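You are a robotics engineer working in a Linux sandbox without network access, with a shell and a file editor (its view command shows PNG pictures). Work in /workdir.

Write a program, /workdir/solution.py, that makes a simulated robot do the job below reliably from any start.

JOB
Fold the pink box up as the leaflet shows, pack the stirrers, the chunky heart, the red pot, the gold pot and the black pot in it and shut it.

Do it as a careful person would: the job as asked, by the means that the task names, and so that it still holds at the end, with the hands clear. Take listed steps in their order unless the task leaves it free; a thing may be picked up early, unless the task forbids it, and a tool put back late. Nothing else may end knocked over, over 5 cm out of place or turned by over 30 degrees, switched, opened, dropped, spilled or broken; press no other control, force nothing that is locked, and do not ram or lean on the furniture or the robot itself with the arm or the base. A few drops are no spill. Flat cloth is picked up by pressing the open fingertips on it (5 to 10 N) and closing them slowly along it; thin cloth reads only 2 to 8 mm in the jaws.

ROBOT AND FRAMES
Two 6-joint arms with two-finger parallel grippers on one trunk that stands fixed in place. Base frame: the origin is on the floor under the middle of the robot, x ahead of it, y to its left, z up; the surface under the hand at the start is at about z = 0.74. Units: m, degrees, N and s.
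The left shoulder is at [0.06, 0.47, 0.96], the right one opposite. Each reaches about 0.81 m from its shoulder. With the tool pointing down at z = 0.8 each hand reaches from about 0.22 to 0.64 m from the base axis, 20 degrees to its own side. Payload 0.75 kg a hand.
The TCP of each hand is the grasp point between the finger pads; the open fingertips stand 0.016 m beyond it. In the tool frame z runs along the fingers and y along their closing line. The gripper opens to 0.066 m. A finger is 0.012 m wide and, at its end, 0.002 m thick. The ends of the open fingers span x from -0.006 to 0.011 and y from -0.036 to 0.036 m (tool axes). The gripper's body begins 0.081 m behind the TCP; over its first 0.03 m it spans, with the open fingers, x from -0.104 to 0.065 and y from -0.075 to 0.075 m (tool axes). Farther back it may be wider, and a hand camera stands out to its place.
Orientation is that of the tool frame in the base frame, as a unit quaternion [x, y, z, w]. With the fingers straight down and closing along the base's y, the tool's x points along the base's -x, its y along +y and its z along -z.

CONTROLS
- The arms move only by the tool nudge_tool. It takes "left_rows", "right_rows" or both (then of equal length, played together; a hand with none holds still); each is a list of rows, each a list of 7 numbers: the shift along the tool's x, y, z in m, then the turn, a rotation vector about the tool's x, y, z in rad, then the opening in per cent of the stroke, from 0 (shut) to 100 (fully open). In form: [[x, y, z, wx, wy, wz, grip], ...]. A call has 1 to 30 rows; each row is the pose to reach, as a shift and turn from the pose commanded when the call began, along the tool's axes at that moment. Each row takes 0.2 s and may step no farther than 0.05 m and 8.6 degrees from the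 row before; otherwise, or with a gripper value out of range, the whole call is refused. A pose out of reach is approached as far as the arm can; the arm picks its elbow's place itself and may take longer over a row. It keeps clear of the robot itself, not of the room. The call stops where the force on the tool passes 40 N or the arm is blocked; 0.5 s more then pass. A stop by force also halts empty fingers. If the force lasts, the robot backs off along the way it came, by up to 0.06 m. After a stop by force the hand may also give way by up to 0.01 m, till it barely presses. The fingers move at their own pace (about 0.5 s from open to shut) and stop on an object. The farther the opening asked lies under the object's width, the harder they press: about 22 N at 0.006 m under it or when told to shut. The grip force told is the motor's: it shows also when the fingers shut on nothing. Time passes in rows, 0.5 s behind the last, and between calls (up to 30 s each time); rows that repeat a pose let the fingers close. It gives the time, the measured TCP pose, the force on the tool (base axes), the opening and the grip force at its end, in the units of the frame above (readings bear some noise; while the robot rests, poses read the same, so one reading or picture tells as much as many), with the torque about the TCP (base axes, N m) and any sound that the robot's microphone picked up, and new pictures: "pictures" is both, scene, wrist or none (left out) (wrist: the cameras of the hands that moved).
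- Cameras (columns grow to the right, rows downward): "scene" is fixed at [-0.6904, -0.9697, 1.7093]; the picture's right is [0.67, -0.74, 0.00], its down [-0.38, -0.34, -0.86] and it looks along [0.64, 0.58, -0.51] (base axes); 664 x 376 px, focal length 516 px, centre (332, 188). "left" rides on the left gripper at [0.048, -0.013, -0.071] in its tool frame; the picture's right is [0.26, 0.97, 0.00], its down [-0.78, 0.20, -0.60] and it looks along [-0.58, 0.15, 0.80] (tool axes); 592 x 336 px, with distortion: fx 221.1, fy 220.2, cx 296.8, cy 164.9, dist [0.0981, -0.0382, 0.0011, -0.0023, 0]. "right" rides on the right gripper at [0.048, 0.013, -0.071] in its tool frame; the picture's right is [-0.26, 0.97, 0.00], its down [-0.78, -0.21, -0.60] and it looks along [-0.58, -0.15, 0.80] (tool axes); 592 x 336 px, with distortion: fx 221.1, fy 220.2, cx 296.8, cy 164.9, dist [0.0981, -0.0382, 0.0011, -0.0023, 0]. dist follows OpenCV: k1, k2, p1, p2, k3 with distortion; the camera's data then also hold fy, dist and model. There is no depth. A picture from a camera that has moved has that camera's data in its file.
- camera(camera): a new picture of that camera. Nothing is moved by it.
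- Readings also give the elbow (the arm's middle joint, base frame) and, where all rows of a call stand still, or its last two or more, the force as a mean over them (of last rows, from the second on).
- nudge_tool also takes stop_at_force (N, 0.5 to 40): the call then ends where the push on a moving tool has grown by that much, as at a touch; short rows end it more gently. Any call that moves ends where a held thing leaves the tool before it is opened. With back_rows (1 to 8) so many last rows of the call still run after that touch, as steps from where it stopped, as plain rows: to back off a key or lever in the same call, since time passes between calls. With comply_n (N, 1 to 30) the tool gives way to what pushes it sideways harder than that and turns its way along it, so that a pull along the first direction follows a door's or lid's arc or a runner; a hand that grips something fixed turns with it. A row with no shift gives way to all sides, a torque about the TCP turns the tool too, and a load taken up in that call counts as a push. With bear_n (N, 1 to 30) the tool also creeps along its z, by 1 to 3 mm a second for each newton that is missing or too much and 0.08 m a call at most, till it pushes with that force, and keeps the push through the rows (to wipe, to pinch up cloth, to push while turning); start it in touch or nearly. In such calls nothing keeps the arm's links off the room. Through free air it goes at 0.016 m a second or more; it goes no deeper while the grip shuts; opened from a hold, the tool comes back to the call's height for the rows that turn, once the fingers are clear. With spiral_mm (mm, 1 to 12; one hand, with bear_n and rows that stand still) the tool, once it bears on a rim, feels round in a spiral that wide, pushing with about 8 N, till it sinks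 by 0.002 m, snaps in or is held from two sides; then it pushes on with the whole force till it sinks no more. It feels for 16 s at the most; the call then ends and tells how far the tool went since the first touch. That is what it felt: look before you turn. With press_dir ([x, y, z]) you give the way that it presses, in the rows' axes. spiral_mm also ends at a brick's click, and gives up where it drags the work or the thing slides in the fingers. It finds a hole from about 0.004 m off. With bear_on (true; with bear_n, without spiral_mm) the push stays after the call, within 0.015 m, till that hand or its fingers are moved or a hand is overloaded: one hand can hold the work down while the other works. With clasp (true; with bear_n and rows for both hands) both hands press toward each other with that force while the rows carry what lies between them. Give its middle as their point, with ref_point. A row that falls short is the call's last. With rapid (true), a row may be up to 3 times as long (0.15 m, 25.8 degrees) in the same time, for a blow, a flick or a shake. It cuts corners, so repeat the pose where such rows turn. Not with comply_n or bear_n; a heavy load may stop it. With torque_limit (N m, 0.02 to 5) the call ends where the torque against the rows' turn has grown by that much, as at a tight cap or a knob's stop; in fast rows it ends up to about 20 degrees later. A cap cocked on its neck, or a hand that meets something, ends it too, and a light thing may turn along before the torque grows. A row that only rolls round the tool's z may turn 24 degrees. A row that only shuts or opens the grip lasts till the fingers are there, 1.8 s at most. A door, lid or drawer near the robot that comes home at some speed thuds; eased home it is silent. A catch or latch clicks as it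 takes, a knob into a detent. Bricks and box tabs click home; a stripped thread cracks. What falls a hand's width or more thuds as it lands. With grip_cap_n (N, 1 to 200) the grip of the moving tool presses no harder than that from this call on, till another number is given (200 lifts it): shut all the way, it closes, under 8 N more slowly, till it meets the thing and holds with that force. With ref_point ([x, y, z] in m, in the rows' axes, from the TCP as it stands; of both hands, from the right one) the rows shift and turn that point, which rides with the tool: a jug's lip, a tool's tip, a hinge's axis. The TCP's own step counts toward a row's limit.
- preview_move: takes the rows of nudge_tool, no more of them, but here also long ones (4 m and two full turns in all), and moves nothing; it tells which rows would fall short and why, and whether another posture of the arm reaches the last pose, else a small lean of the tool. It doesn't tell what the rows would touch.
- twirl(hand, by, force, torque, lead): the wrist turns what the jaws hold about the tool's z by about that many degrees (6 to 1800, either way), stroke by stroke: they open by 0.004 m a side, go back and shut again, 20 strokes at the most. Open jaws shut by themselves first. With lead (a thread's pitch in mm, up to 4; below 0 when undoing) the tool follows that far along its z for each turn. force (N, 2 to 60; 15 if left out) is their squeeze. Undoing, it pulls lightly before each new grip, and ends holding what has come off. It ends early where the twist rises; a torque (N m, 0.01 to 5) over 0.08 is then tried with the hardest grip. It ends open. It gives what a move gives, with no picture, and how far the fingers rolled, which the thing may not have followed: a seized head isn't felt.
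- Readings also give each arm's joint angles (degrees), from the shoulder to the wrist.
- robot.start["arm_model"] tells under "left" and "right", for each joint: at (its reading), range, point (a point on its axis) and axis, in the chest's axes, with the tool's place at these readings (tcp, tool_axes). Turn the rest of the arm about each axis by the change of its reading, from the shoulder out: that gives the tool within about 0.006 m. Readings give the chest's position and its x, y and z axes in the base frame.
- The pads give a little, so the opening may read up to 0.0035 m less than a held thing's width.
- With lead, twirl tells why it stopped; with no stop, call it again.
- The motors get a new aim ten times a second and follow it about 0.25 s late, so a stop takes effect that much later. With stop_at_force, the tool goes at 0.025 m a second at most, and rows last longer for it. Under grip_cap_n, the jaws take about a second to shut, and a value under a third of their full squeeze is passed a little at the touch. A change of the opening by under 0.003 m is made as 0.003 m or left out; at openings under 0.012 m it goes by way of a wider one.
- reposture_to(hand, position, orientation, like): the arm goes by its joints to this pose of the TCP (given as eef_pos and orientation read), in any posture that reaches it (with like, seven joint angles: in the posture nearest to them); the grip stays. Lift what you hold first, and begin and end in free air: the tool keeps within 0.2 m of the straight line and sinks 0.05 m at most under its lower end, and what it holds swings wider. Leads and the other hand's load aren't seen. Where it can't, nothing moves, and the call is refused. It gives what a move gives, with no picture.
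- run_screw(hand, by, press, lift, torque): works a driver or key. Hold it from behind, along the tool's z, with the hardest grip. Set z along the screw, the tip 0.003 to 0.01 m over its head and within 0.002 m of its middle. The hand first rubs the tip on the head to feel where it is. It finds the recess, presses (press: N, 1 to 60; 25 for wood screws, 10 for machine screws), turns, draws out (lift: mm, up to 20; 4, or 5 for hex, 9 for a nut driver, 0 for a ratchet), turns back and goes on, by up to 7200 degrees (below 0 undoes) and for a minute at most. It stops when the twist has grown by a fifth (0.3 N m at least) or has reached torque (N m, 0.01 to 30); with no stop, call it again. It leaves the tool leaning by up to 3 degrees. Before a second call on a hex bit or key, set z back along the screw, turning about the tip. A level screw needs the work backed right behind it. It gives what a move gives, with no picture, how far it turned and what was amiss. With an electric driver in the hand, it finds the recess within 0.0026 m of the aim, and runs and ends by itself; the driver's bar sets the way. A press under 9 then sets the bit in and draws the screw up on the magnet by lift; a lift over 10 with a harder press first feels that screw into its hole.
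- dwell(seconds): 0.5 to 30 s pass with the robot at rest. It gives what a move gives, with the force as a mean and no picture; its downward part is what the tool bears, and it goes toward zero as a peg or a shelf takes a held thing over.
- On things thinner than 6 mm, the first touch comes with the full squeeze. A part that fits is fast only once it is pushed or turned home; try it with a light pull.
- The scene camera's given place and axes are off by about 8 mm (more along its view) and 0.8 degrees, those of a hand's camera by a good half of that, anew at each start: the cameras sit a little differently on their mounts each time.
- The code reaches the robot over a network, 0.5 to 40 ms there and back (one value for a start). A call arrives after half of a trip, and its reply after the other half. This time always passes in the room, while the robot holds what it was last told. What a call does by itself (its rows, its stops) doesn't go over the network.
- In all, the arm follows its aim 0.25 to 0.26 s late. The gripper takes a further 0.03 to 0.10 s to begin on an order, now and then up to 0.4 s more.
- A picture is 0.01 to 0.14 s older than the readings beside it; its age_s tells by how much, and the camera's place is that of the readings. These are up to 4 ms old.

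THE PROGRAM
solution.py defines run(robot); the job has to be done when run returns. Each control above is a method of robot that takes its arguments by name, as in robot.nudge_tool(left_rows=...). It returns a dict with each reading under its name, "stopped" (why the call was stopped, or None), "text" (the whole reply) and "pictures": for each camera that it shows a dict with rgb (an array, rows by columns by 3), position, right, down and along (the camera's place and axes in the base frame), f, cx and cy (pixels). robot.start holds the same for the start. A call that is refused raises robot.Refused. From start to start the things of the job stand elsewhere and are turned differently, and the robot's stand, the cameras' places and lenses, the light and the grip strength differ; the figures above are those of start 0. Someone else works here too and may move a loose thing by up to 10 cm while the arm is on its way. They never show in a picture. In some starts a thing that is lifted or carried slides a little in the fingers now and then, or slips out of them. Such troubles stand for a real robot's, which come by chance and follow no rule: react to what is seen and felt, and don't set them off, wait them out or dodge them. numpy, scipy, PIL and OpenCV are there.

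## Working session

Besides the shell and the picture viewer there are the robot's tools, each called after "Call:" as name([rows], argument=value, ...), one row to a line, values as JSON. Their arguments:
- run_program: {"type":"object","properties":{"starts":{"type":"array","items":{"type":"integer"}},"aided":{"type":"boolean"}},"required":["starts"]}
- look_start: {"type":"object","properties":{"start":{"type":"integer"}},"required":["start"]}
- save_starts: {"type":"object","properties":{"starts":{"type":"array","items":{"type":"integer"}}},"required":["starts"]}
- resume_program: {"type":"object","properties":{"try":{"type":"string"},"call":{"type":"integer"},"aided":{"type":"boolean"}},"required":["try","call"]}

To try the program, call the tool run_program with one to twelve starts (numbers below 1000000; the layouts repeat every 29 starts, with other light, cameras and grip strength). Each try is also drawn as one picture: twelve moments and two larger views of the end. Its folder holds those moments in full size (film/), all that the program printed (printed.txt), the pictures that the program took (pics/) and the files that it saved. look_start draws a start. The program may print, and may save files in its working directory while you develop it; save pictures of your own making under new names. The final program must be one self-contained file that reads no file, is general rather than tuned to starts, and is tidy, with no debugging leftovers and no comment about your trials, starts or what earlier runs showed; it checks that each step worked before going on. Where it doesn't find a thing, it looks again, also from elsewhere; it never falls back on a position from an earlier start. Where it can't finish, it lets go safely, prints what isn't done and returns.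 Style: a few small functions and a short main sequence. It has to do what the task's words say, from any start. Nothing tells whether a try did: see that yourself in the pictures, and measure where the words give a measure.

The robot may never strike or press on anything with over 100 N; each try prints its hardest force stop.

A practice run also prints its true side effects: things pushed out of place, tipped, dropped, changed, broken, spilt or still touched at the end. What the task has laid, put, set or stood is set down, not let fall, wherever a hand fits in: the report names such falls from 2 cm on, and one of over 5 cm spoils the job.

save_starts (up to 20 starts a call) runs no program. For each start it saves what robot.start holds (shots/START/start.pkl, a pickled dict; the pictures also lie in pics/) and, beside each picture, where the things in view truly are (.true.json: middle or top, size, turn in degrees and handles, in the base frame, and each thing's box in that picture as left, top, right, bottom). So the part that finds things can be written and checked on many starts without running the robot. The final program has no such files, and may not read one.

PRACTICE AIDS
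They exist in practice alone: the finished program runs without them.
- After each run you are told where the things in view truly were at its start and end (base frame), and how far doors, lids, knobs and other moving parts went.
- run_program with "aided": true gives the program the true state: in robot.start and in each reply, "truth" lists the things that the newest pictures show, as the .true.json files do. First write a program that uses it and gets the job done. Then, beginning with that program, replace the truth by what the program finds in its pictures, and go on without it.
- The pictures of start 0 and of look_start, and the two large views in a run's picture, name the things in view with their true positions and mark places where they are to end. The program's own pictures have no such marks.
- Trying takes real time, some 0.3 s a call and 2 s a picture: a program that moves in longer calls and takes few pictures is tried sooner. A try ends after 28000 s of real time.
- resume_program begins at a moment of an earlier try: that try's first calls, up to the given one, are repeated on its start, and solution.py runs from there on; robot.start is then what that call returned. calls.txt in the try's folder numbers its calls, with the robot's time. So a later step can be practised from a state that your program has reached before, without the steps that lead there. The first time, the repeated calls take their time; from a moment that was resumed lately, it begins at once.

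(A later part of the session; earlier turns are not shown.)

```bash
    """Tucks the flap in; where it lands on the front wall, the lid is let up and the flap bent further."""
    for more in (0, 6, 12):
        if tuck_flap(rig, box, frame, more):
            return
        rig.go(rig.right, behind_lid(frame, *LID_PATH[-1]), speed=0.004)
        box.angles["lid flap"] = 60
    raise Trouble("the lid's flap does not go in")


def press_lid(rig, box, frame):
    """The left hand presses the lid home and holds it till its creases have set."""
    left, right = rig.arms
    rig.swing(left, before_box(box.place, -0.06, 0.115), gap=0)
    rig.go(left, before_box(box.place, -0.06, 0.054), speed=0.004, push=-5 * Z)
    rig.press(left, -10 * Z)
    rig.wait(9)
    tru(rig, f"   lid pressed {left.tip(box.place)}")  # DEV
    rig.go(right, *[raised(shifted(right.aim, back * frame[:3, 1]), up) for back, up in ((0.006, 0.006), (0.02, 0.16))])
    unpin(rig, left)


def shut_lid(rig, box):
    for _ in range(3):
        states = (box.angles["back wall"], box.angles.get("lid", 0)), (55, 35), (55, 55)
        guesses = [{"back wall": back + more, "lid": lid} for more in (-7, 0, 7) for back, lid in states]
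        frame = box.look(rig.right, LID_VIEW, *guesses)
        lower_lid(rig, box, frame)
        get_flap_in(rig, box, frame)
        press_lid(rig, box, frame)
        rig.park(rig.right)
        box.look(rig.left, FLAP_VIEW, *lid_states((88, 94, 85), (88, 83, 92), (88, 70, 65), (88, 55, 60), (55, 55, 60)))
        if box.angles["back wall"] + box.angles["lid"] > 176:
            rig.park(rig.left)
            return
    raise Trouble("the lid does not stay shut")


# ----------------------------------------------------------------------------------------------------------- the job

STEPS = [raise_sides, fold_ears, raise_front, roll_inner_wall, crease_lid, raise_back, pack_things, shut_lid]


def let_go(rig):
    """Sets down what is carried, opens the fingers and takes both hands away."""
    for arm in rig.arms[::-1]:
        with suppress(Trouble, rig.robot.Refused):
            if arm.squeeze > 5 and arm.gap > 0.015 and arm.aim[2, 3] > TABLE + CARRY:
                rig.go(arm, raised(arm.aim, TABLE + 0.02 - arm.aim[2, 3]), speed=0.005, stop_at_force=15)
            rig.go(arm, arm.aim, arm.aim, gap=min(STROKE, arm.gap + 0.012), push=0 * Z)
            rig.park(arm)


def carry_out(step, rig, box):
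    """Does a step; after trouble it begins once more with free hands."""
    try:
        step(rig, box)
    except Trouble:
        log("RETRY", traceback.format_exc()[-300:])  # DEV
        let_go(rig)
        step(rig, box)


def run(robot):
    rig, todo = Rig(robot), list(STEPS)
    try:
        box = Box(rig, calibrate(rig))
        while todo:
            carry_out(todo[0], rig, box)
            todo.pop(0)
    except (Trouble, robot.Refused) as trouble:
        let_go(rig)
        print(f"Stopped, as {trouble}. Not done:", ", ".join(step.__name__.replace("_", " ") for step in todo))
EOF
python3 - <<'EOF'
s=open('/workdir/v2/devrun.py').read()
s=s.replace("def tru(rig","def planar(T): return np.array([T[0, 3], T[1, 3], np.arctan2(T[1, 0], T[0, 0]) % (2 * np.pi)])\ndef tru(rig")
s=s.replace("for t, (T, sc) in seen.items()","for t, (sc, T) in seen.items()").replace("attempt(step","carry_out(step").replace("tip_of(l, frame)","l.tip(frame)").replace("tip_of(r, frame)","r.tip(frame)")
s+="\ndef end(rig, box): pass\nSTEPS.append(end)\n"
open('/workdir/v3/devrun.py','w').write(s)
s=open('/workdir/v2/dev.py').read()
s=s.replace("exec(compile(open(f'/workdir/v2/{f}.py').read(),f,'exec'),globals())","exec(compile(open(f'/workdir/v3/{f}.py').read(),f,'exec'),globals())").replace("load('base cam arm model')","load('1_arms 2_see 3_fold 4_pack 5_shut')").replace("; load('hands track calib box fold things pack shut')","")
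s=s.replace("o,p,al,ac,cut=","o,p,al,ac=").replace("shoulder(hand)","SHOULDER[hand]").replace("def err(","def planar(T): return np.array([T[0, 3], T[1, 3], np.arctan2(T[1, 0], T[0, 0]) % (2 * np.pi)])\ndef err(").replace("tip_of(arm,box.place,","arm.tip(box.place,")
open('/workdir/v3/dev.py','w').write(s)
EOF
cat > b3.sh <<'EOF'
#!/bin/bash
# usage: b3.sh final | [EXP=file] b3.sh [until-step|-] [RUN(078s20) step]
cd /workdir
if [ "$1" = final ]; then cat v3/[1-5]_*.py | grep -v '# DEV$' > solution.py; python3 -m py_compile solution.py; cp solution.py tmp/final_$(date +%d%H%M).py; exit; fi
R=""; if [ -n "$2" ]; then R=/workdir/runs/${2/s/_start}; fi
{ cat v3/[1-5]_*.py v3/devrun.py; [ -n "$EXP" ] && cat v3/$EXP.py; echo "UNTIL='$1'"; if [ -n "$R" ]; then echo "RESUME='$R/state_$3.pkl'"; grep "SNAP $3" $R/log.txt >&2; else echo "RESUME=None"; fi; } > solution.py
python3 -m py_compile solution.py
EOF
chmod +x b3.sh; ./b3.sh final; wc solution.py; awk 'length>125' solution.py | wc -l; grep -nE "log\(|tru\(|st\(rig|note\(|noted\(" solution.py; python3 - <<'EOF'
import ast,builtins,symtable
src=open('/workdir/solution.py').read(); t=ast.parse(src)
top={n.name for n in t.body if isinstance(n,(ast.FunctionDef,ast.ClassDef))}|{x.id for n in t.body if isinstance(n,ast.Assign) for g in n.targets for x in ast.walk(g) if isinstance(x,ast.Name)}|{(a.asname or a.name) for n in t.body if isinstance(n,(ast.Import,ast.ImportFrom)) for a in n.names}
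used=set()
def walk(s):
    for y in s.get_symbols():
        if y.is_global() and y.is_referenced(): used.add(y.get_name())
    for c in s.get_children(): walk(c)
walk(symtable.symtable(src,'s','exec'))
print('undefined',used-top-set(dir(builtins))); print('unused',top-used)
attrs={n.attr for n in ast.walk(t) if isinstance(n,ast.Attribute) and isinstance(n.ctx,ast.Load)}
print('unused attrs',{n.attr for n in ast.walk(t) if isinstance(n,ast.Attribute) and isinstance(n.ctx,ast.Store)}-attrs, {f.name for c in t.body if isinstance(c,ast.ClassDef) for f in c.body if isinstance(f,ast.FunctionDef)}-attrs)
EOF
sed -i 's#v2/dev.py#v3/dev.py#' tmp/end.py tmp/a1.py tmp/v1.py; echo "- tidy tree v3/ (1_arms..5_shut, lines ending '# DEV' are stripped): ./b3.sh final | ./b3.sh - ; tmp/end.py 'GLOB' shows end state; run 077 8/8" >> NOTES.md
```

```text
 1600  9714 75875 solution.py
2
238:        self.note(start)
242:    def note(self, reply):
327:                arm.note(reply)
737:def adjust(rig, place, matches, fingers):
775:            place, worst = adjust(rig, place, matches, fingers)
1125:    rig.insist(rig.left, pinch, rows=4, gap=0)
1127:        rig.insist(rig.right, top, rows=4, push=-force * Z)
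1130:    rig.insist(rig.right, top, rows=4, push=-31 * Z)
1131:    rig.insist(rig.left, pinch, rows=5, gap=0.014)
1143:        rig.insist(right, top(0.064), push=0 * Z)
1146:            rig.insist(right, top(0.055), rows=4, push=-force * Z)
1149:            rig.insist(right, raised(right.tool(), 0.068 - z), push=0 * Z)
1154:                rig.insist(right, top(0.053), rows=4, push=-33 * Z)
undefined {'s', 'roll', 'entry', 'panel', 'height', 'azimuth', 'hand', 'i', 'sign', 'name'}
unused {'run', 'Panel'}
unused attrs set() {'__init__'}
```

```bash
cd /workdir && ls && cat b3.sh && wc -l solution.py v3/*.py
```

```text
__pycache__
b2.sh
b3.sh
base_torque.py
build.sh
clear.py
dev.py
fit0.py
fit1.py
fit2.py
fit3.py
fit4.py
fit5.py
fit6.py
fit7.py
hist.py
last.sh
mont.py
old
pics
roll.sh
runs
shots
solution.py
src
start0
sum.sh
tmp
v2
v3
#!/bin/bash
# usage: b3.sh final | [EXP=file] b3.sh [until-step|-] [RUN(078s20) step]
cd /workdir
if [ "$1" = final ]; then cat v3/[1-5]_*.py | grep -v '# DEV$' > solution.py; python3 -m py_compile solution.py; cp solution.py tmp/final_$(date +%d%H%M).py; exit; fi
R=""; if [ -n "$2" ]; then R=/workdir/runs/${2/s/_start}; fi
{ cat v3/[1-5]_*.py v3/devrun.py; [ -n "$EXP" ] && cat v3/$EXP.py; echo "UNTIL='$1'"; if [ -n "$R" ]; then echo "RESUME='$R/state_$3.pkl'"; grep "SNAP $3" $R/log.txt >&2; else echo "RESUME=None"; fi; } > solution.py
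python3 -m py_compile solution.py
  1600 solution.py
   417 v3/1_arms.py
   432 v3/2_see.py
   398 v3/3_fold.py
   237 v3/4_pack.py
   139 v3/5_shut.py
    70 v3/dev.py
   109 v3/devrun.py
  3402 total
```

```bash
cd /workdir && sed -n 1,420p solution.py
```

```text
"""Folds the pink box, packs five things in it and shuts it.

Both arms are first calibrated on the flat blank. From then on a model of the box is fitted to the hand cameras'
pictures before and after each step, and a step that has not worked is done again.

The box's frame lies on the table under the middle of its base, with X toward its right side and Y toward its lid.
"""
from contextlib import suppress

import cv2
import numpy as np
from scipy import ndimage
from scipy.spatial import cKDTree
from scipy.spatial.transform import Rotation

TABLE = 0.74
X, Y, Z = np.eye(3)


class Trouble(Exception):
    """A step cannot be carried out."""


# ---------------------------------------------------------------------------------------------------------- geometry

def unit(v):
    return np.asarray(v, float) / np.linalg.norm(v)


def rotmat(v):
    return cv2.Rodrigues(np.asarray(v, float))[0]


def rotvec(R):
    return Rotation.from_matrix(R).as_rotvec()


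def rx(angle):
    return rotmat(angle * X)


def ry(angle):
    return rotmat(angle * Y)


def rz(angle):
    return rotmat(angle * Z)


def pose(R=np.eye(3), p=(0, 0, 0)):
    T = np.eye(4)
    T[:3, :3], T[:3, 3] = R, p
    return T


def inv(T):
    return pose(T[:3, :3].T, -T[:3, :3].T @ T[:3, 3])


def apply(T, pts):
    return np.asarray(pts, float) @ T[:3, :3].T + T[:3, 3]


def twist(x):
    return pose(rotmat(x[:3]), x[3:6])


def shifted(T, shift):
    return pose(T[:3, :3], T[:3, 3] + shift)


def raised(T, height):
    return shifted(T, height * Z)


def flat(x, y, yaw):
    """A place on the table."""
    return pose(rz(yaw), [x, y, TABLE])


def laid_flat(T):
    return flat(T[0, 3], T[1, 3], np.arctan2(T[1, 0], T[0, 0]))


def slid(T, x):
    """The place after a shift and a turn in its own plane."""
    return T @ pose(rz(x[2]), [x[0], x[1], 0])


def blend(A, B, t):
    return pose(A[:3, :3] @ rotmat(t * rotvec(A[:3, :3].T @ B[:3, :3])), A[:3, 3] + t * (B[:3, 3] - A[:3, 3]))


def apart(A, B):
    """The distance and the angle between two poses."""
    return np.linalg.norm(A[:3, 3] - B[:3, 3]), np.linalg.norm(rotvec(A[:3, :3].T @ B[:3, :3]))


def subdivide(ways, step, turn):
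    """Marks (leg, fraction) that cut lists of poses into steps of at most the given length and turn."""
    marks = []
    for i, legs in enumerate(zip(*[zip(way, way[1:]) for way in ways])):
        count = int(max(max(d / step, a / turn) for d, a in (apart(*leg) for leg in legs))) + 1
        marks += [(i, (k + 1) / count) for k in range(count)]
    return marks


def along_lines(lines, spacing):
    """Points spread over line segments, with the segments' directions."""
    pts, directions = [], []
    for a, b in lines:
        count = int(np.linalg.norm(b - a) / spacing) - 1
        pts += [a + (b - a) * (i + 1) / (count + 1) for i in range(count)]
        directions += [unit(b - a)] * count
    return np.array(pts), np.array(directions)


def solve(residuals, spread, scale, start, rounds=5):
    """Robust least squares with a normal prior of the given spread around zero."""
    x = np.array(start, float)
    for _ in range(rounds):
        r = residuals(x)
        J = np.column_stack([(residuals(x + 1e-3 * step) - r) * 1e3 for step in np.diag(spread)])
        z = x / spread
        for _ in range(6):
            w = 0.25 / (scale**2 + (r + J @ (z - x / spread))**2)
            z = np.linalg.solve(J.T @ (w[:, None] * J) + np.eye(len(x)), J.T @ (w * (J @ (x / spread) - r)))
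        settled, x = np.abs(z - x / spread).max() < 0.02, z * spread
        if settled:
            break
    return x


# -------------------------------------------------------------------------------------------------------- kinematics

SIGN = {"left": -1.0, "right": 1.0}
SHOULDER = {hand: np.array([0.06, -0.47 * sign, 0.96]) for hand, sign in SIGN.items()}
UPPER, UPPER_LEAN, FORE, HAND = np.hypot(0.0594, 0.3), np.arctan2(0.0594, 0.3), 0.3, 0.2
TOOL_AXES = np.array([[0, 0, 1.0], [0, 1, 0], [-1, 0, 0]])
LIMITS = np.radians([[-175, 175], [-104, 70], [2, 178], [-168, 168], [-105, 126], [-168, 168]])
COMPLIANCE = np.array([0.007, 0.0038, 0.0044, 0.025, 0.027, 0.05])
FRICTION = np.radians([0.27, 0.53, 0.46, 0.15, 0.15, 0.3])
STROKE = 0.066
TIP = np.array([0.004, 0.0, 0.016])


def fk(hand, q):
    s = SIGN[hand]
    R = rz(s * q[0])
    elbow = SHOULDER[hand] + R @ ry(q[1] + UPPER_LEAN)[:, 2] * UPPER
    R = R @ ry(q[1] + q[2] - np.pi / 2)
    wrist = elbow + R[:, 0] * FORE
    R = R @ rx(s * q[3]) @ ry(q[4]) @ rx(s * q[5])
    return pose(R @ TOOL_AXES, wrist + R[:, 0] * HAND)


def ik(hand, T):
    """The joint angles for a pose of the tool, or None where it is too far away."""
    s, wrist = SIGN[hand], T[:3, 3] - HAND * T[:3, 2] - SHOULDER[hand]
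    d = np.linalg.norm(wrist)
    if d > UPPER + FORE - 1e-4:
        return None
    yaw, line = np.arctan2(wrist[1], wrist[0]), np.arctan2(np.hypot(wrist[0], wrist[1]), wrist[2])
    upper = line - np.arccos((UPPER**2 + d * d - FORE**2) / (2 * UPPER * d)) - UPPER_LEAN
    fore = line + np.arccos((FORE**2 + d * d - UPPER**2) / (2 * FORE * d))
    M = (rz(yaw) @ ry(fore - np.pi / 2)).T @ T[:3, :3] @ TOOL_AXES.T
    roll, pitch, spin = np.arctan2(M[1, 0], -M[2, 0]), np.arccos(np.clip(M[0, 0], -1, 1)), np.arctan2(M[0, 1], M[0, 2])
    return np.array([s * yaw, upper, fore - upper, s * roll, pitch, s * spin])


def levers(q):
    """How far the upper arm, the forearm and the hand stand out from the vertical."""
    fore = np.sin(q[1] + q[2])
    return np.sin(q[1] + UPPER_LEAN), fore, fore * np.cos(q[4]) + np.cos(q[1] + q[2]) * np.sin(q[4]) * np.cos(q[3])


def droop(q):
    """How far the soft joints hang below their command."""
    upper, fore, hand = levers(q)
    wrist = fore * np.cos(q[3]) * np.cos(q[4]) + np.cos(q[1] + q[2]) * np.sin(q[4])
    return np.radians([0, 0.78 * upper + 0.62 * fore + 0.18 * hand, 0.69 * fore,
                       -0.7 * fore * np.sin(q[4]) * np.sin(q[3]), 0.33 * wrist, 0])


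def give(hand, q, force):
    """How far the command has to lead the joints for the fingertips to push with a force."""
    if not force.any():
        return 0.0
    tip = apply(fk(hand, q), TIP)
    return COMPLIANCE * [(apply(fk(hand, q + 1e-6 * e), TIP) - tip) @ force * 1e6 for e in np.eye(6)]


def true_joints(q, error):
    """Where the joints truly stand at a reading, given their offsets and the sag of the links."""
    upper, fore, hand = levers(q)
    return q + error[:6] + [0, error[6] * (0.5 * upper + 0.5 * fore - 0.8), error[7] * (fore - 0.9), 0, error[8] * hand, 0]


def camera_pose(pic):
    u, _, vt = np.linalg.svd(np.column_stack([pic["right"], pic["down"], pic["along"]]))
    return pose(u @ vt, pic["position"])


# -------------------------------------------------------------------------------------------------------- hand poses

def down(yaw, pitch=0.0, roll=0.0):
    """The hand pointing down and facing the azimuth `yaw`; `pitch` tilts its fingers that way."""
    return rz(np.radians(yaw)) @ ry(-np.radians(pitch)) @ rx(np.radians(roll)) @ np.diag([-1.0, 1, -1])


def slant(toward, degrees):
    """Down, leaning so that the tip goes toward a level direction."""
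    a = np.radians(degrees)
    return np.sin(a) * unit([toward[0], toward[1], 0]) - np.cos(a) * Z


def hand_at(frame, tip, pointing, closing, offset=0.0):
    """The tool's pose that puts a fingertip, `offset` along the closing line from the middle, on a point of a frame."""
    z = unit(pointing)
    y = unit(closing - z * np.dot(closing, z))
    R = np.column_stack([np.cross(y, z), y, z])
    return frame @ pose(R, np.asarray(tip, float) - R @ (TIP + offset * Y))


PARK = {"left": pose(down(-45), [0.3, 0.27, 0.98]), "right": pose(down(45), [0.3, -0.3, 1.0])}


# -------------------------------------------------------------------------------------------------------------- arms

class Arm:
    """One arm: its calibration, its last reading, the true pose that it aims at and the command that was sent for it.

    `error` holds six joint offsets, three sags and the six errors of the camera's mount."""

    def __init__(self, hand, start):
        self.hand, self.error = hand, np.zeros(15)
        self.grip, self.push = STROKE, np.zeros(3)
        self.note(start)
        self.reset()
        self.mount = inv(self.read) @ camera_pose(start["pictures"][hand])

    def note(self, reply):
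        turn = Rotation.from_quat(reply[f"{self.hand}_orientation"]).as_matrix()
        self.read = pose(turn, reply[f"{self.hand}_eef_pos"])
        self.q = np.radians(np.delete(reply[f"{self.hand}_joint angles"], 2))
        self.gap, self.squeeze = reply[f"{self.hand}_finger_gap"], reply[f"{self.hand}_gripper_force"]
        self.force = np.array(reply[f"{self.hand}_contact_force"])

    def reset(self):
        """Takes the last reading for the aim and for a guess at the command."""
        self.aim, self.aim_q, self.lead = self.tool(), self.q, np.zeros(6)
        self.command, self.in_step = self.read, False

    def correction(self, q, error):
        return fk(self.hand, true_joints(q, error)) @ inv(fk(self.hand, q))

    def tool(self):
        return self.correction(self.q, self.error) @ self.read

    def tip(self, frame, offset=0.0):
        return apply(inv(frame) @ self.tool(), TIP + offset * Y)

    def motors(self, T):
        """The readings at which the tool truly has a pose, or None."""
        q = ik(self.hand, T)
        return q if q is None else 2 * q - self.error[:6] - true_joints(q - self.error[:6], self.error)

    def reaches(self, T, margin=0.04, elbow=0.3):
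        q = self.motors(T)
        if q is None:
            return False
        return bool(np.all((q > LIMITS[:, 0] + margin) & (q < LIMITS[:, 1] - margin)) and q[2] > elbow and q[4] > 0.12)

    def at_ease(self, T):
        return self.reaches(T, elbow=0.52)

    def within_reach(self, T):
        """The pose, drawn back toward the shoulder till the arm reaches it with ease."""
        for _ in range(40):
            if self.at_ease(T):
                break
            T = shifted(T, 0.01 * unit((SHOULDER[self.hand] - T[:3, 3]) * [1, 1, 0]))
        return T

    def must_reach(self, path):
        if not all(self.reaches(T, 0.0) for T in path):
            raise Trouble(f"the {self.hand} arm does not reach {path[-1][:3, 3].round(3)}")

    def way_to(self, T):
        """Poses on the way to a pose, with the wrist rolling the way that its stop allows."""
        self.must_reach([T])
        roll = SIGN[self.hand] * (self.motors(T)[5] - self.aim_q[5])
        return [blend(self.aim @ pose(rz(roll)), T, t) @ pose(rz(roll * (t - 1))) for t in np.linspace(0, 1, 9)[1:]]

    def commands(self, path, push):
        """The commands for a path of true poses, leading each joint by its friction and its load."""
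        commands, before = [], self.push
        self.push = before if push is None else np.array(push, float)
        for i, T in enumerate(path):
            q = self.motors(T)
            self.lead = np.clip(self.lead + (q - self.aim_q) / np.radians(0.15), -1, 1)
            self.aim, self.aim_q = T, q
            force = before + (self.push - before) * (i + 1) / len(path)
            commands.append(fk(self.hand, q + self.lead * FRICTION - droop(q) + give(self.hand, q, force)))
        return commands

    def rows(self, plan):
        """The rows of one call for a list of (command, opening)."""
        steps = [(inv(self.command) @ T, np.clip(100 * gap / STROKE, 0, 100)) for T, gap in plan]
        self.command, self.grip = plan[-1]
        return [np.r_[step[:3, 3], rotvec(step[:3, :3]), opening].tolist() for step, opening in steps]


class Rig:
    """The robot with both arms."""

    def __init__(self, robot):
        self.robot, self.clicks, self.slipped = robot, 0, False
        self.left, self.right = self.arms = [Arm(hand, robot.start) for hand in SIGN]
        self.regain(self.arms)

    def call(self, name, **args):
        reply = getattr(self.robot, name)(**args)
        self.clicks += str(reply.get("heard")).count("click")
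        for arm in self.arms:
            if f"{arm.hand}_eef_pos" in reply:
                arm.note(reply)
        return reply

    def look(self, arm):
        return View(self.call("camera", camera=arm.hand)["pictures"][arm.hand], arm)

    def hold(self, arm):
        """Commands the joints to stay where they are, which makes the command known; in a tight spot that is refused."""
        arm.reset()
        T = fk(arm.hand, arm.q - droop(arm.q))
        with suppress(self.robot.Refused):
            self.call("reposture_to", hand=arm.hand, position=T[:3, 3].tolist(),
                      orientation=Rotation.from_matrix(T[:3, :3]).as_quat().tolist(),
                      like=np.degrees(np.insert(arm.q, 2, 0)).tolist())
            arm.command, arm.in_step = T, True

    def regain(self, halted, others=()):
        """Sets the commands anew after a stop. The halted hands cease to push, the others push again."""
        for arm in self.arms:
            if arm in halted or arm in others:
                self.hold(arm)
        for arm in halted:
            arm.push = np.zeros(3)
        for arm in others:
            if arm.push.any():
                self.press(arm, arm.push)

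    def wait(self, seconds):
        stopped = self.call("dwell", seconds=seconds)["stopped"]
        if stopped:
            self.regain([arm for arm in self.arms if arm.hand in stopped], self.arms)

    def send(self, plans, **options):
        """Plays equally long lists of (command, opening), one for each arm; tells whether they ran to their end."""
        ways = {arm: [arm.command] + [T for T, _ in plan] for arm, plan in plans.items()}
        marks = subdivide(ways.values(), 0.048, 0.145)
        self.slipped = False
        for first in range(0, len(marks), 30):
            rows = {f"{arm.hand}_rows": arm.rows([(blend(ways[arm][i], plan[i][0], t), plan[i][1])
                                                  for i, t in marks[first:first + 30]]) for arm, plan in plans.items()}
            reply = self.call("nudge_tool", **rows, **options)
            if reply["stopped"] or "out of reach" in reply["text"]:
                self.regain(plans, self.arms if reply["stopped"] else ())
                self.slipped = "left the tool" in str(reply["stopped"])
                return False
        return True

    def move(self, paths, gaps=None, pushes=None, speed=0.03, **options):
        """Leads arms through equally long lists of true poses, at most `speed` metres a row.

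        An arm's opening is one value or one for each pose; its push grows evenly to the given force."""
        ways = {arm: [arm.aim, *path] for arm, path in paths.items()}
        marks = subdivide(ways.values(), min(speed, 0.034), min(0.115, 8 * speed))
        paths, plans = {arm: [blend(way[i], way[i + 1], t) for i, t in marks] for arm, way in ways.items()}, {}
        for arm, path in paths.items():
            arm.must_reach(path)
        for arm, path in paths.items():
            gap = (gaps or {}).get(arm, arm.grip)
            openings = [arm.grip, *gap] if np.ndim(gap) else [gap] * len(ways[arm])
            openings = np.interp([i + t for i, t in marks], range(len(openings)), openings)
            plans[arm] = list(zip(arm.commands(path, (pushes or {}).get(arm)), openings))
        return self.send(plans, **options)

    def go(self, arm, *poses, gap=None, push=None, **options):
        return self.move({arm: poses}, None if gap is None else {arm: gap}, {arm: push}, **options)

    def insist(self, arm, *poses, rows=1, **options):
        """Goes through poses, or stays at one for some rows, also if card that slides in the fingers ends the call."""
        for _ in range(5):
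            self.go(arm, *poses * rows, **options)
            if not self.slipped:
                return

    def swing(self, arm, T, **options):
        """Goes to a pose in free air."""
        if not arm.in_step:
            self.hold(arm)
        self.go(arm, *arm.way_to(T), **options)

    def press(self, arm, force):
        self.go(arm, arm.aim, arm.aim, push=force)

    def park(self, arm):
        """Takes a hand up and aside."""
        if apart(arm.aim, PARK[arm.hand])[0] > 0.05:
            if arm.aim[2, 3] < TABLE + 0.12:
                self.go(arm, arm.within_reach(raised(arm.aim, TABLE + 0.13 - arm.aim[2, 3])), push=0 * Z)
            self.swing(arm, PARK[arm.hand])


# --------------------------------------------------------------------------------------------------- the box's shape

CARD = 0.0026
SIDE = {1: "right", -1: "left"}
```

Call:
run_program(starts=[108,109])

```text
start 108: the program ran to its end; ended at 1396 s after 695 calls; force stops 0; side effects: none; picture: runs/078_start108/film.png
truly, at the start (base frame, m): pink box middle [0.367, -0.062, 0.741], turned -170.0 degrees; stirrers middle [0.574, 0.273, 0.748], turned -46.0 degrees; pink box inside top [0.367, -0.063, 0.743], turned -170.0 degrees; chunky heart middle [0.314, 0.34, 0.749], turned -118.0 degrees; red pot middle [0.424, 0.228, 0.755], turned -118.0 degrees; gold pot middle [0.506, 0.387, 0.755], turned -175.0 degrees; black pot middle [0.434, 0.357, 0.755], turned 2.0 degrees; pink box right front ear middle [0.227, 0.029, 0.741], turned to -0.0 degrees (shut 90.0, open 0.0); pink box front wall middle [0.348, 0.049, 0.741], turned to -0.0 degrees (shut 90.0, open 0.0); pink box right side middle [0.246, -0.082, 0.741], turned to 0.0 degrees (shut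 90.0, open 0.0); pink box wall top middle [0.343, 0.077, 0.741], turned to -0.0 degrees (shut 90.0, open 0.0); pink box inner wall middle [0.338, 0.105, 0.741], turned to -0.0 degrees (shut 90.0, open 0.0); pink box right back ear middle [0.265, -0.192, 0.741], turned to 0.0 degrees (shut 90.0, open 0.0); pink box left front ear middle [0.468, 0.07, 0.741], turned to -0.0 degrees (shut 90.0, open 0.0); pink box back wall middle [0.385, -0.172, 0.741], turned to -0.0 degrees (shut 90.0, open 0.0); pink box left side middle [0.487, -0.041, 0.741], turned to 0.0 degrees (shut 90.0, open 0.0)
truly, at the end (base frame, m): pink box back wall middle [0.369, -0.158, 0.767], turned to 87.7 degrees (shut 90.0, open 0.0); pink box lid middle [0.369, -0.077, 0.789], turned to 94.6 degrees (shut 90.0, open 0.0); pink box right lid wing middle [0.277, -0.074, 0.769], turned to 89.4 degrees (shut 90.0, open 0.0); pink box wall top middle [0.369, 0.013, 0.793], turned to 89.8 degrees (shut 90.0, open 0.0); pink box right side middle [0.272, -0.07, 0.767], turned to 89.7 degrees (shut 90.0, open 0.0); pink box front wall middle [0.369, 0.017, 0.767], turned to 89.4 degrees (shut 90.0, open 0.0); pink box inner wall middle [0.369, 0.009, 0.767], turned to 89.4 degrees (shut 90.0, open 0.0); pink box left side middle [0.466, -0.071, 0.767], turned to 89.7 degrees (shut 90.0, open 0.0)
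truly, parts that move: pink box right front ear turns from 90 (shut) to 0 (open) degrees: -0 at the start, -1 to 147.3 on the way, 89.6 at the end; pink box front wall turns from 90 (shut) to 0 (open) degrees: -0 at the start, -1.3 to 90.8 on the way, 89.4 at the end; pink box right side turns from 90 (shut) to 0 (open) degrees: 0 at the start, 0 to 128.2 on the way, 89.7 at the end; pink box wall top turns from 90 (shut) to 0 (open) degrees: -0 at the start, -0.1 to 93.1 on the way, 89.8 at the end; pink box inner wall turns from 90 (shut) to 0 (open) degrees: -0 at the start, -1 to 109.9 on the way, 89.4 at the end; pink box right back ear turns from 90 (shut) to 0 (open) degrees: 0 at the start, 0 to 148 on the way, 89.5 at the end; pink box left front ear turns from 90 (shut) to 0 (open) degrees: -0 at the start, -14.1 to 145 on the way, 89.6 at the end; pink box back wall turns from 90 (shut) to 0 (open) degrees: -0 at the start, -1.6 to 90.5 on the way, 87.7 at the end

start 109: the program ran to its end; ended at 1520 s after 765 calls; force stops 0; side effects: none; picture: runs/078_start109/film.png
truly, at the start (base frame, m): pink box middle [0.432, -0.062, 0.741], turned -177.0 degrees; stirrers middle [0.599, 0.216, 0.748], turned 51.0 degrees; pink box inside top [0.432, -0.064, 0.743], turned -177.0 degrees; chunky heart middle [0.286, 0.36, 0.749], turned -172.0 degrees; red pot middle [0.298, 0.287, 0.755], turned 29.0 degrees; gold pot middle [0.418, 0.201, 0.755], turned 38.0 degrees; black pot middle [0.494, 0.382, 0.755], turned -77.0 degrees; pink box right side middle [0.31, -0.069, 0.741], turned to 0.0 degrees (shut 90.0, open 0.0); pink box right front ear middle [0.304, 0.043, 0.741], turned to -0.0 degrees (shut 90.0, open 0.0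); pink box inner wall middle [0.422, 0.107, 0.741], turned to -0.0 degrees (shut 90.0, open 0.0); pink box wall top middle [0.424, 0.079, 0.741], turned to -0.0 degrees (shut 90.0, open 0.0); pink box right back ear middle [0.316, -0.18, 0.741], turned to 0.0 degrees (shut 90.0, open 0.0); pink box front wall middle [0.425, 0.05, 0.741], turned to -0.0 degrees (shut 90.0, open 0.0); pink box back wall middle [0.438, -0.174, 0.741], turned to -0.0 degrees (shut 90.0, open 0.0); pink box right lid wing middle [0.332, -0.291, 0.741], turned to 0.0 degrees (shut 90.0, open 0.0); pink box left front ear middle [0.547, 0.057, 0.741], turned to -0.0 degrees (shut 90.0, open 0.0)
truly, at the end (base frame, m): pink box back wall middle [0.375, -0.158, 0.767], turned to 87.7 degrees (shut 90.0, open 0.0); pink box lid middle [0.375, -0.077, 0.789], turned to 94.6 degrees (shut 90.0, open 0.0); pink box right lid wing middle [0.283, -0.075, 0.769], turned to 89.3 degrees (shut 90.0, open 0.0); pink box wall top middle [0.375, 0.013, 0.793], turned to 88.4 degrees (shut 90.0, open 0.0); pink box right side middle [0.278, -0.07, 0.767], turned to 89.7 degrees (shut 90.0, open 0.0); pink box front wall middle [0.375, 0.017, 0.767], turned to 89.4 degrees (shut 90.0, open 0.0); pink box inner wall middle [0.375, 0.01, 0.768], turned to 90.8 degrees (shut 90.0, open 0.0); pink box left side middle [0.472, -0.07, 0.767], turned to 89.7 degrees (shut 90.0, open 0.0)
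truly, parts that move: pink box right side turns from 90 (shut) to 0 (open) degrees: 0 at the start, 0 to 137.3 on the way, 89.7 at the end; pink box right front ear turns from 90 (shut) to 0 (open) degrees: -0 at the start, -1.4 to 147.8 on the way, 89.6 at the end; pink box inner wall turns from 90 (shut) to 0 (open) degrees: -0 at the start, -0.6 to 109.6 on the way, 90.8 at the end; pink box wall top turns from 90 (shut) to 0 (open) degrees: -0 at the start, -0.1 to 92.1 on the way, 88.4 at the end; pink box right back ear turns from 90 (shut) to 0 (open) degrees: 0 at the start, -1.4 to 148.7 on the way, 89.5 at the end; pink box front wall turns from 90 (shut) to 0 (open) degrees: -0 at the start, -0.7 to 90.6 on the way, 89.4 at the end; pink box back wall turns from 90 (shut) to 0 (open) degrees: -0 at the start, -0.7 to 90.5 on the way, 87.7 at the end; pink box right lid wing turns from 90 (shut) to 0 (open) degrees: 0 at the start, 0 to 153.5 on the way, 89.3 at the end
```

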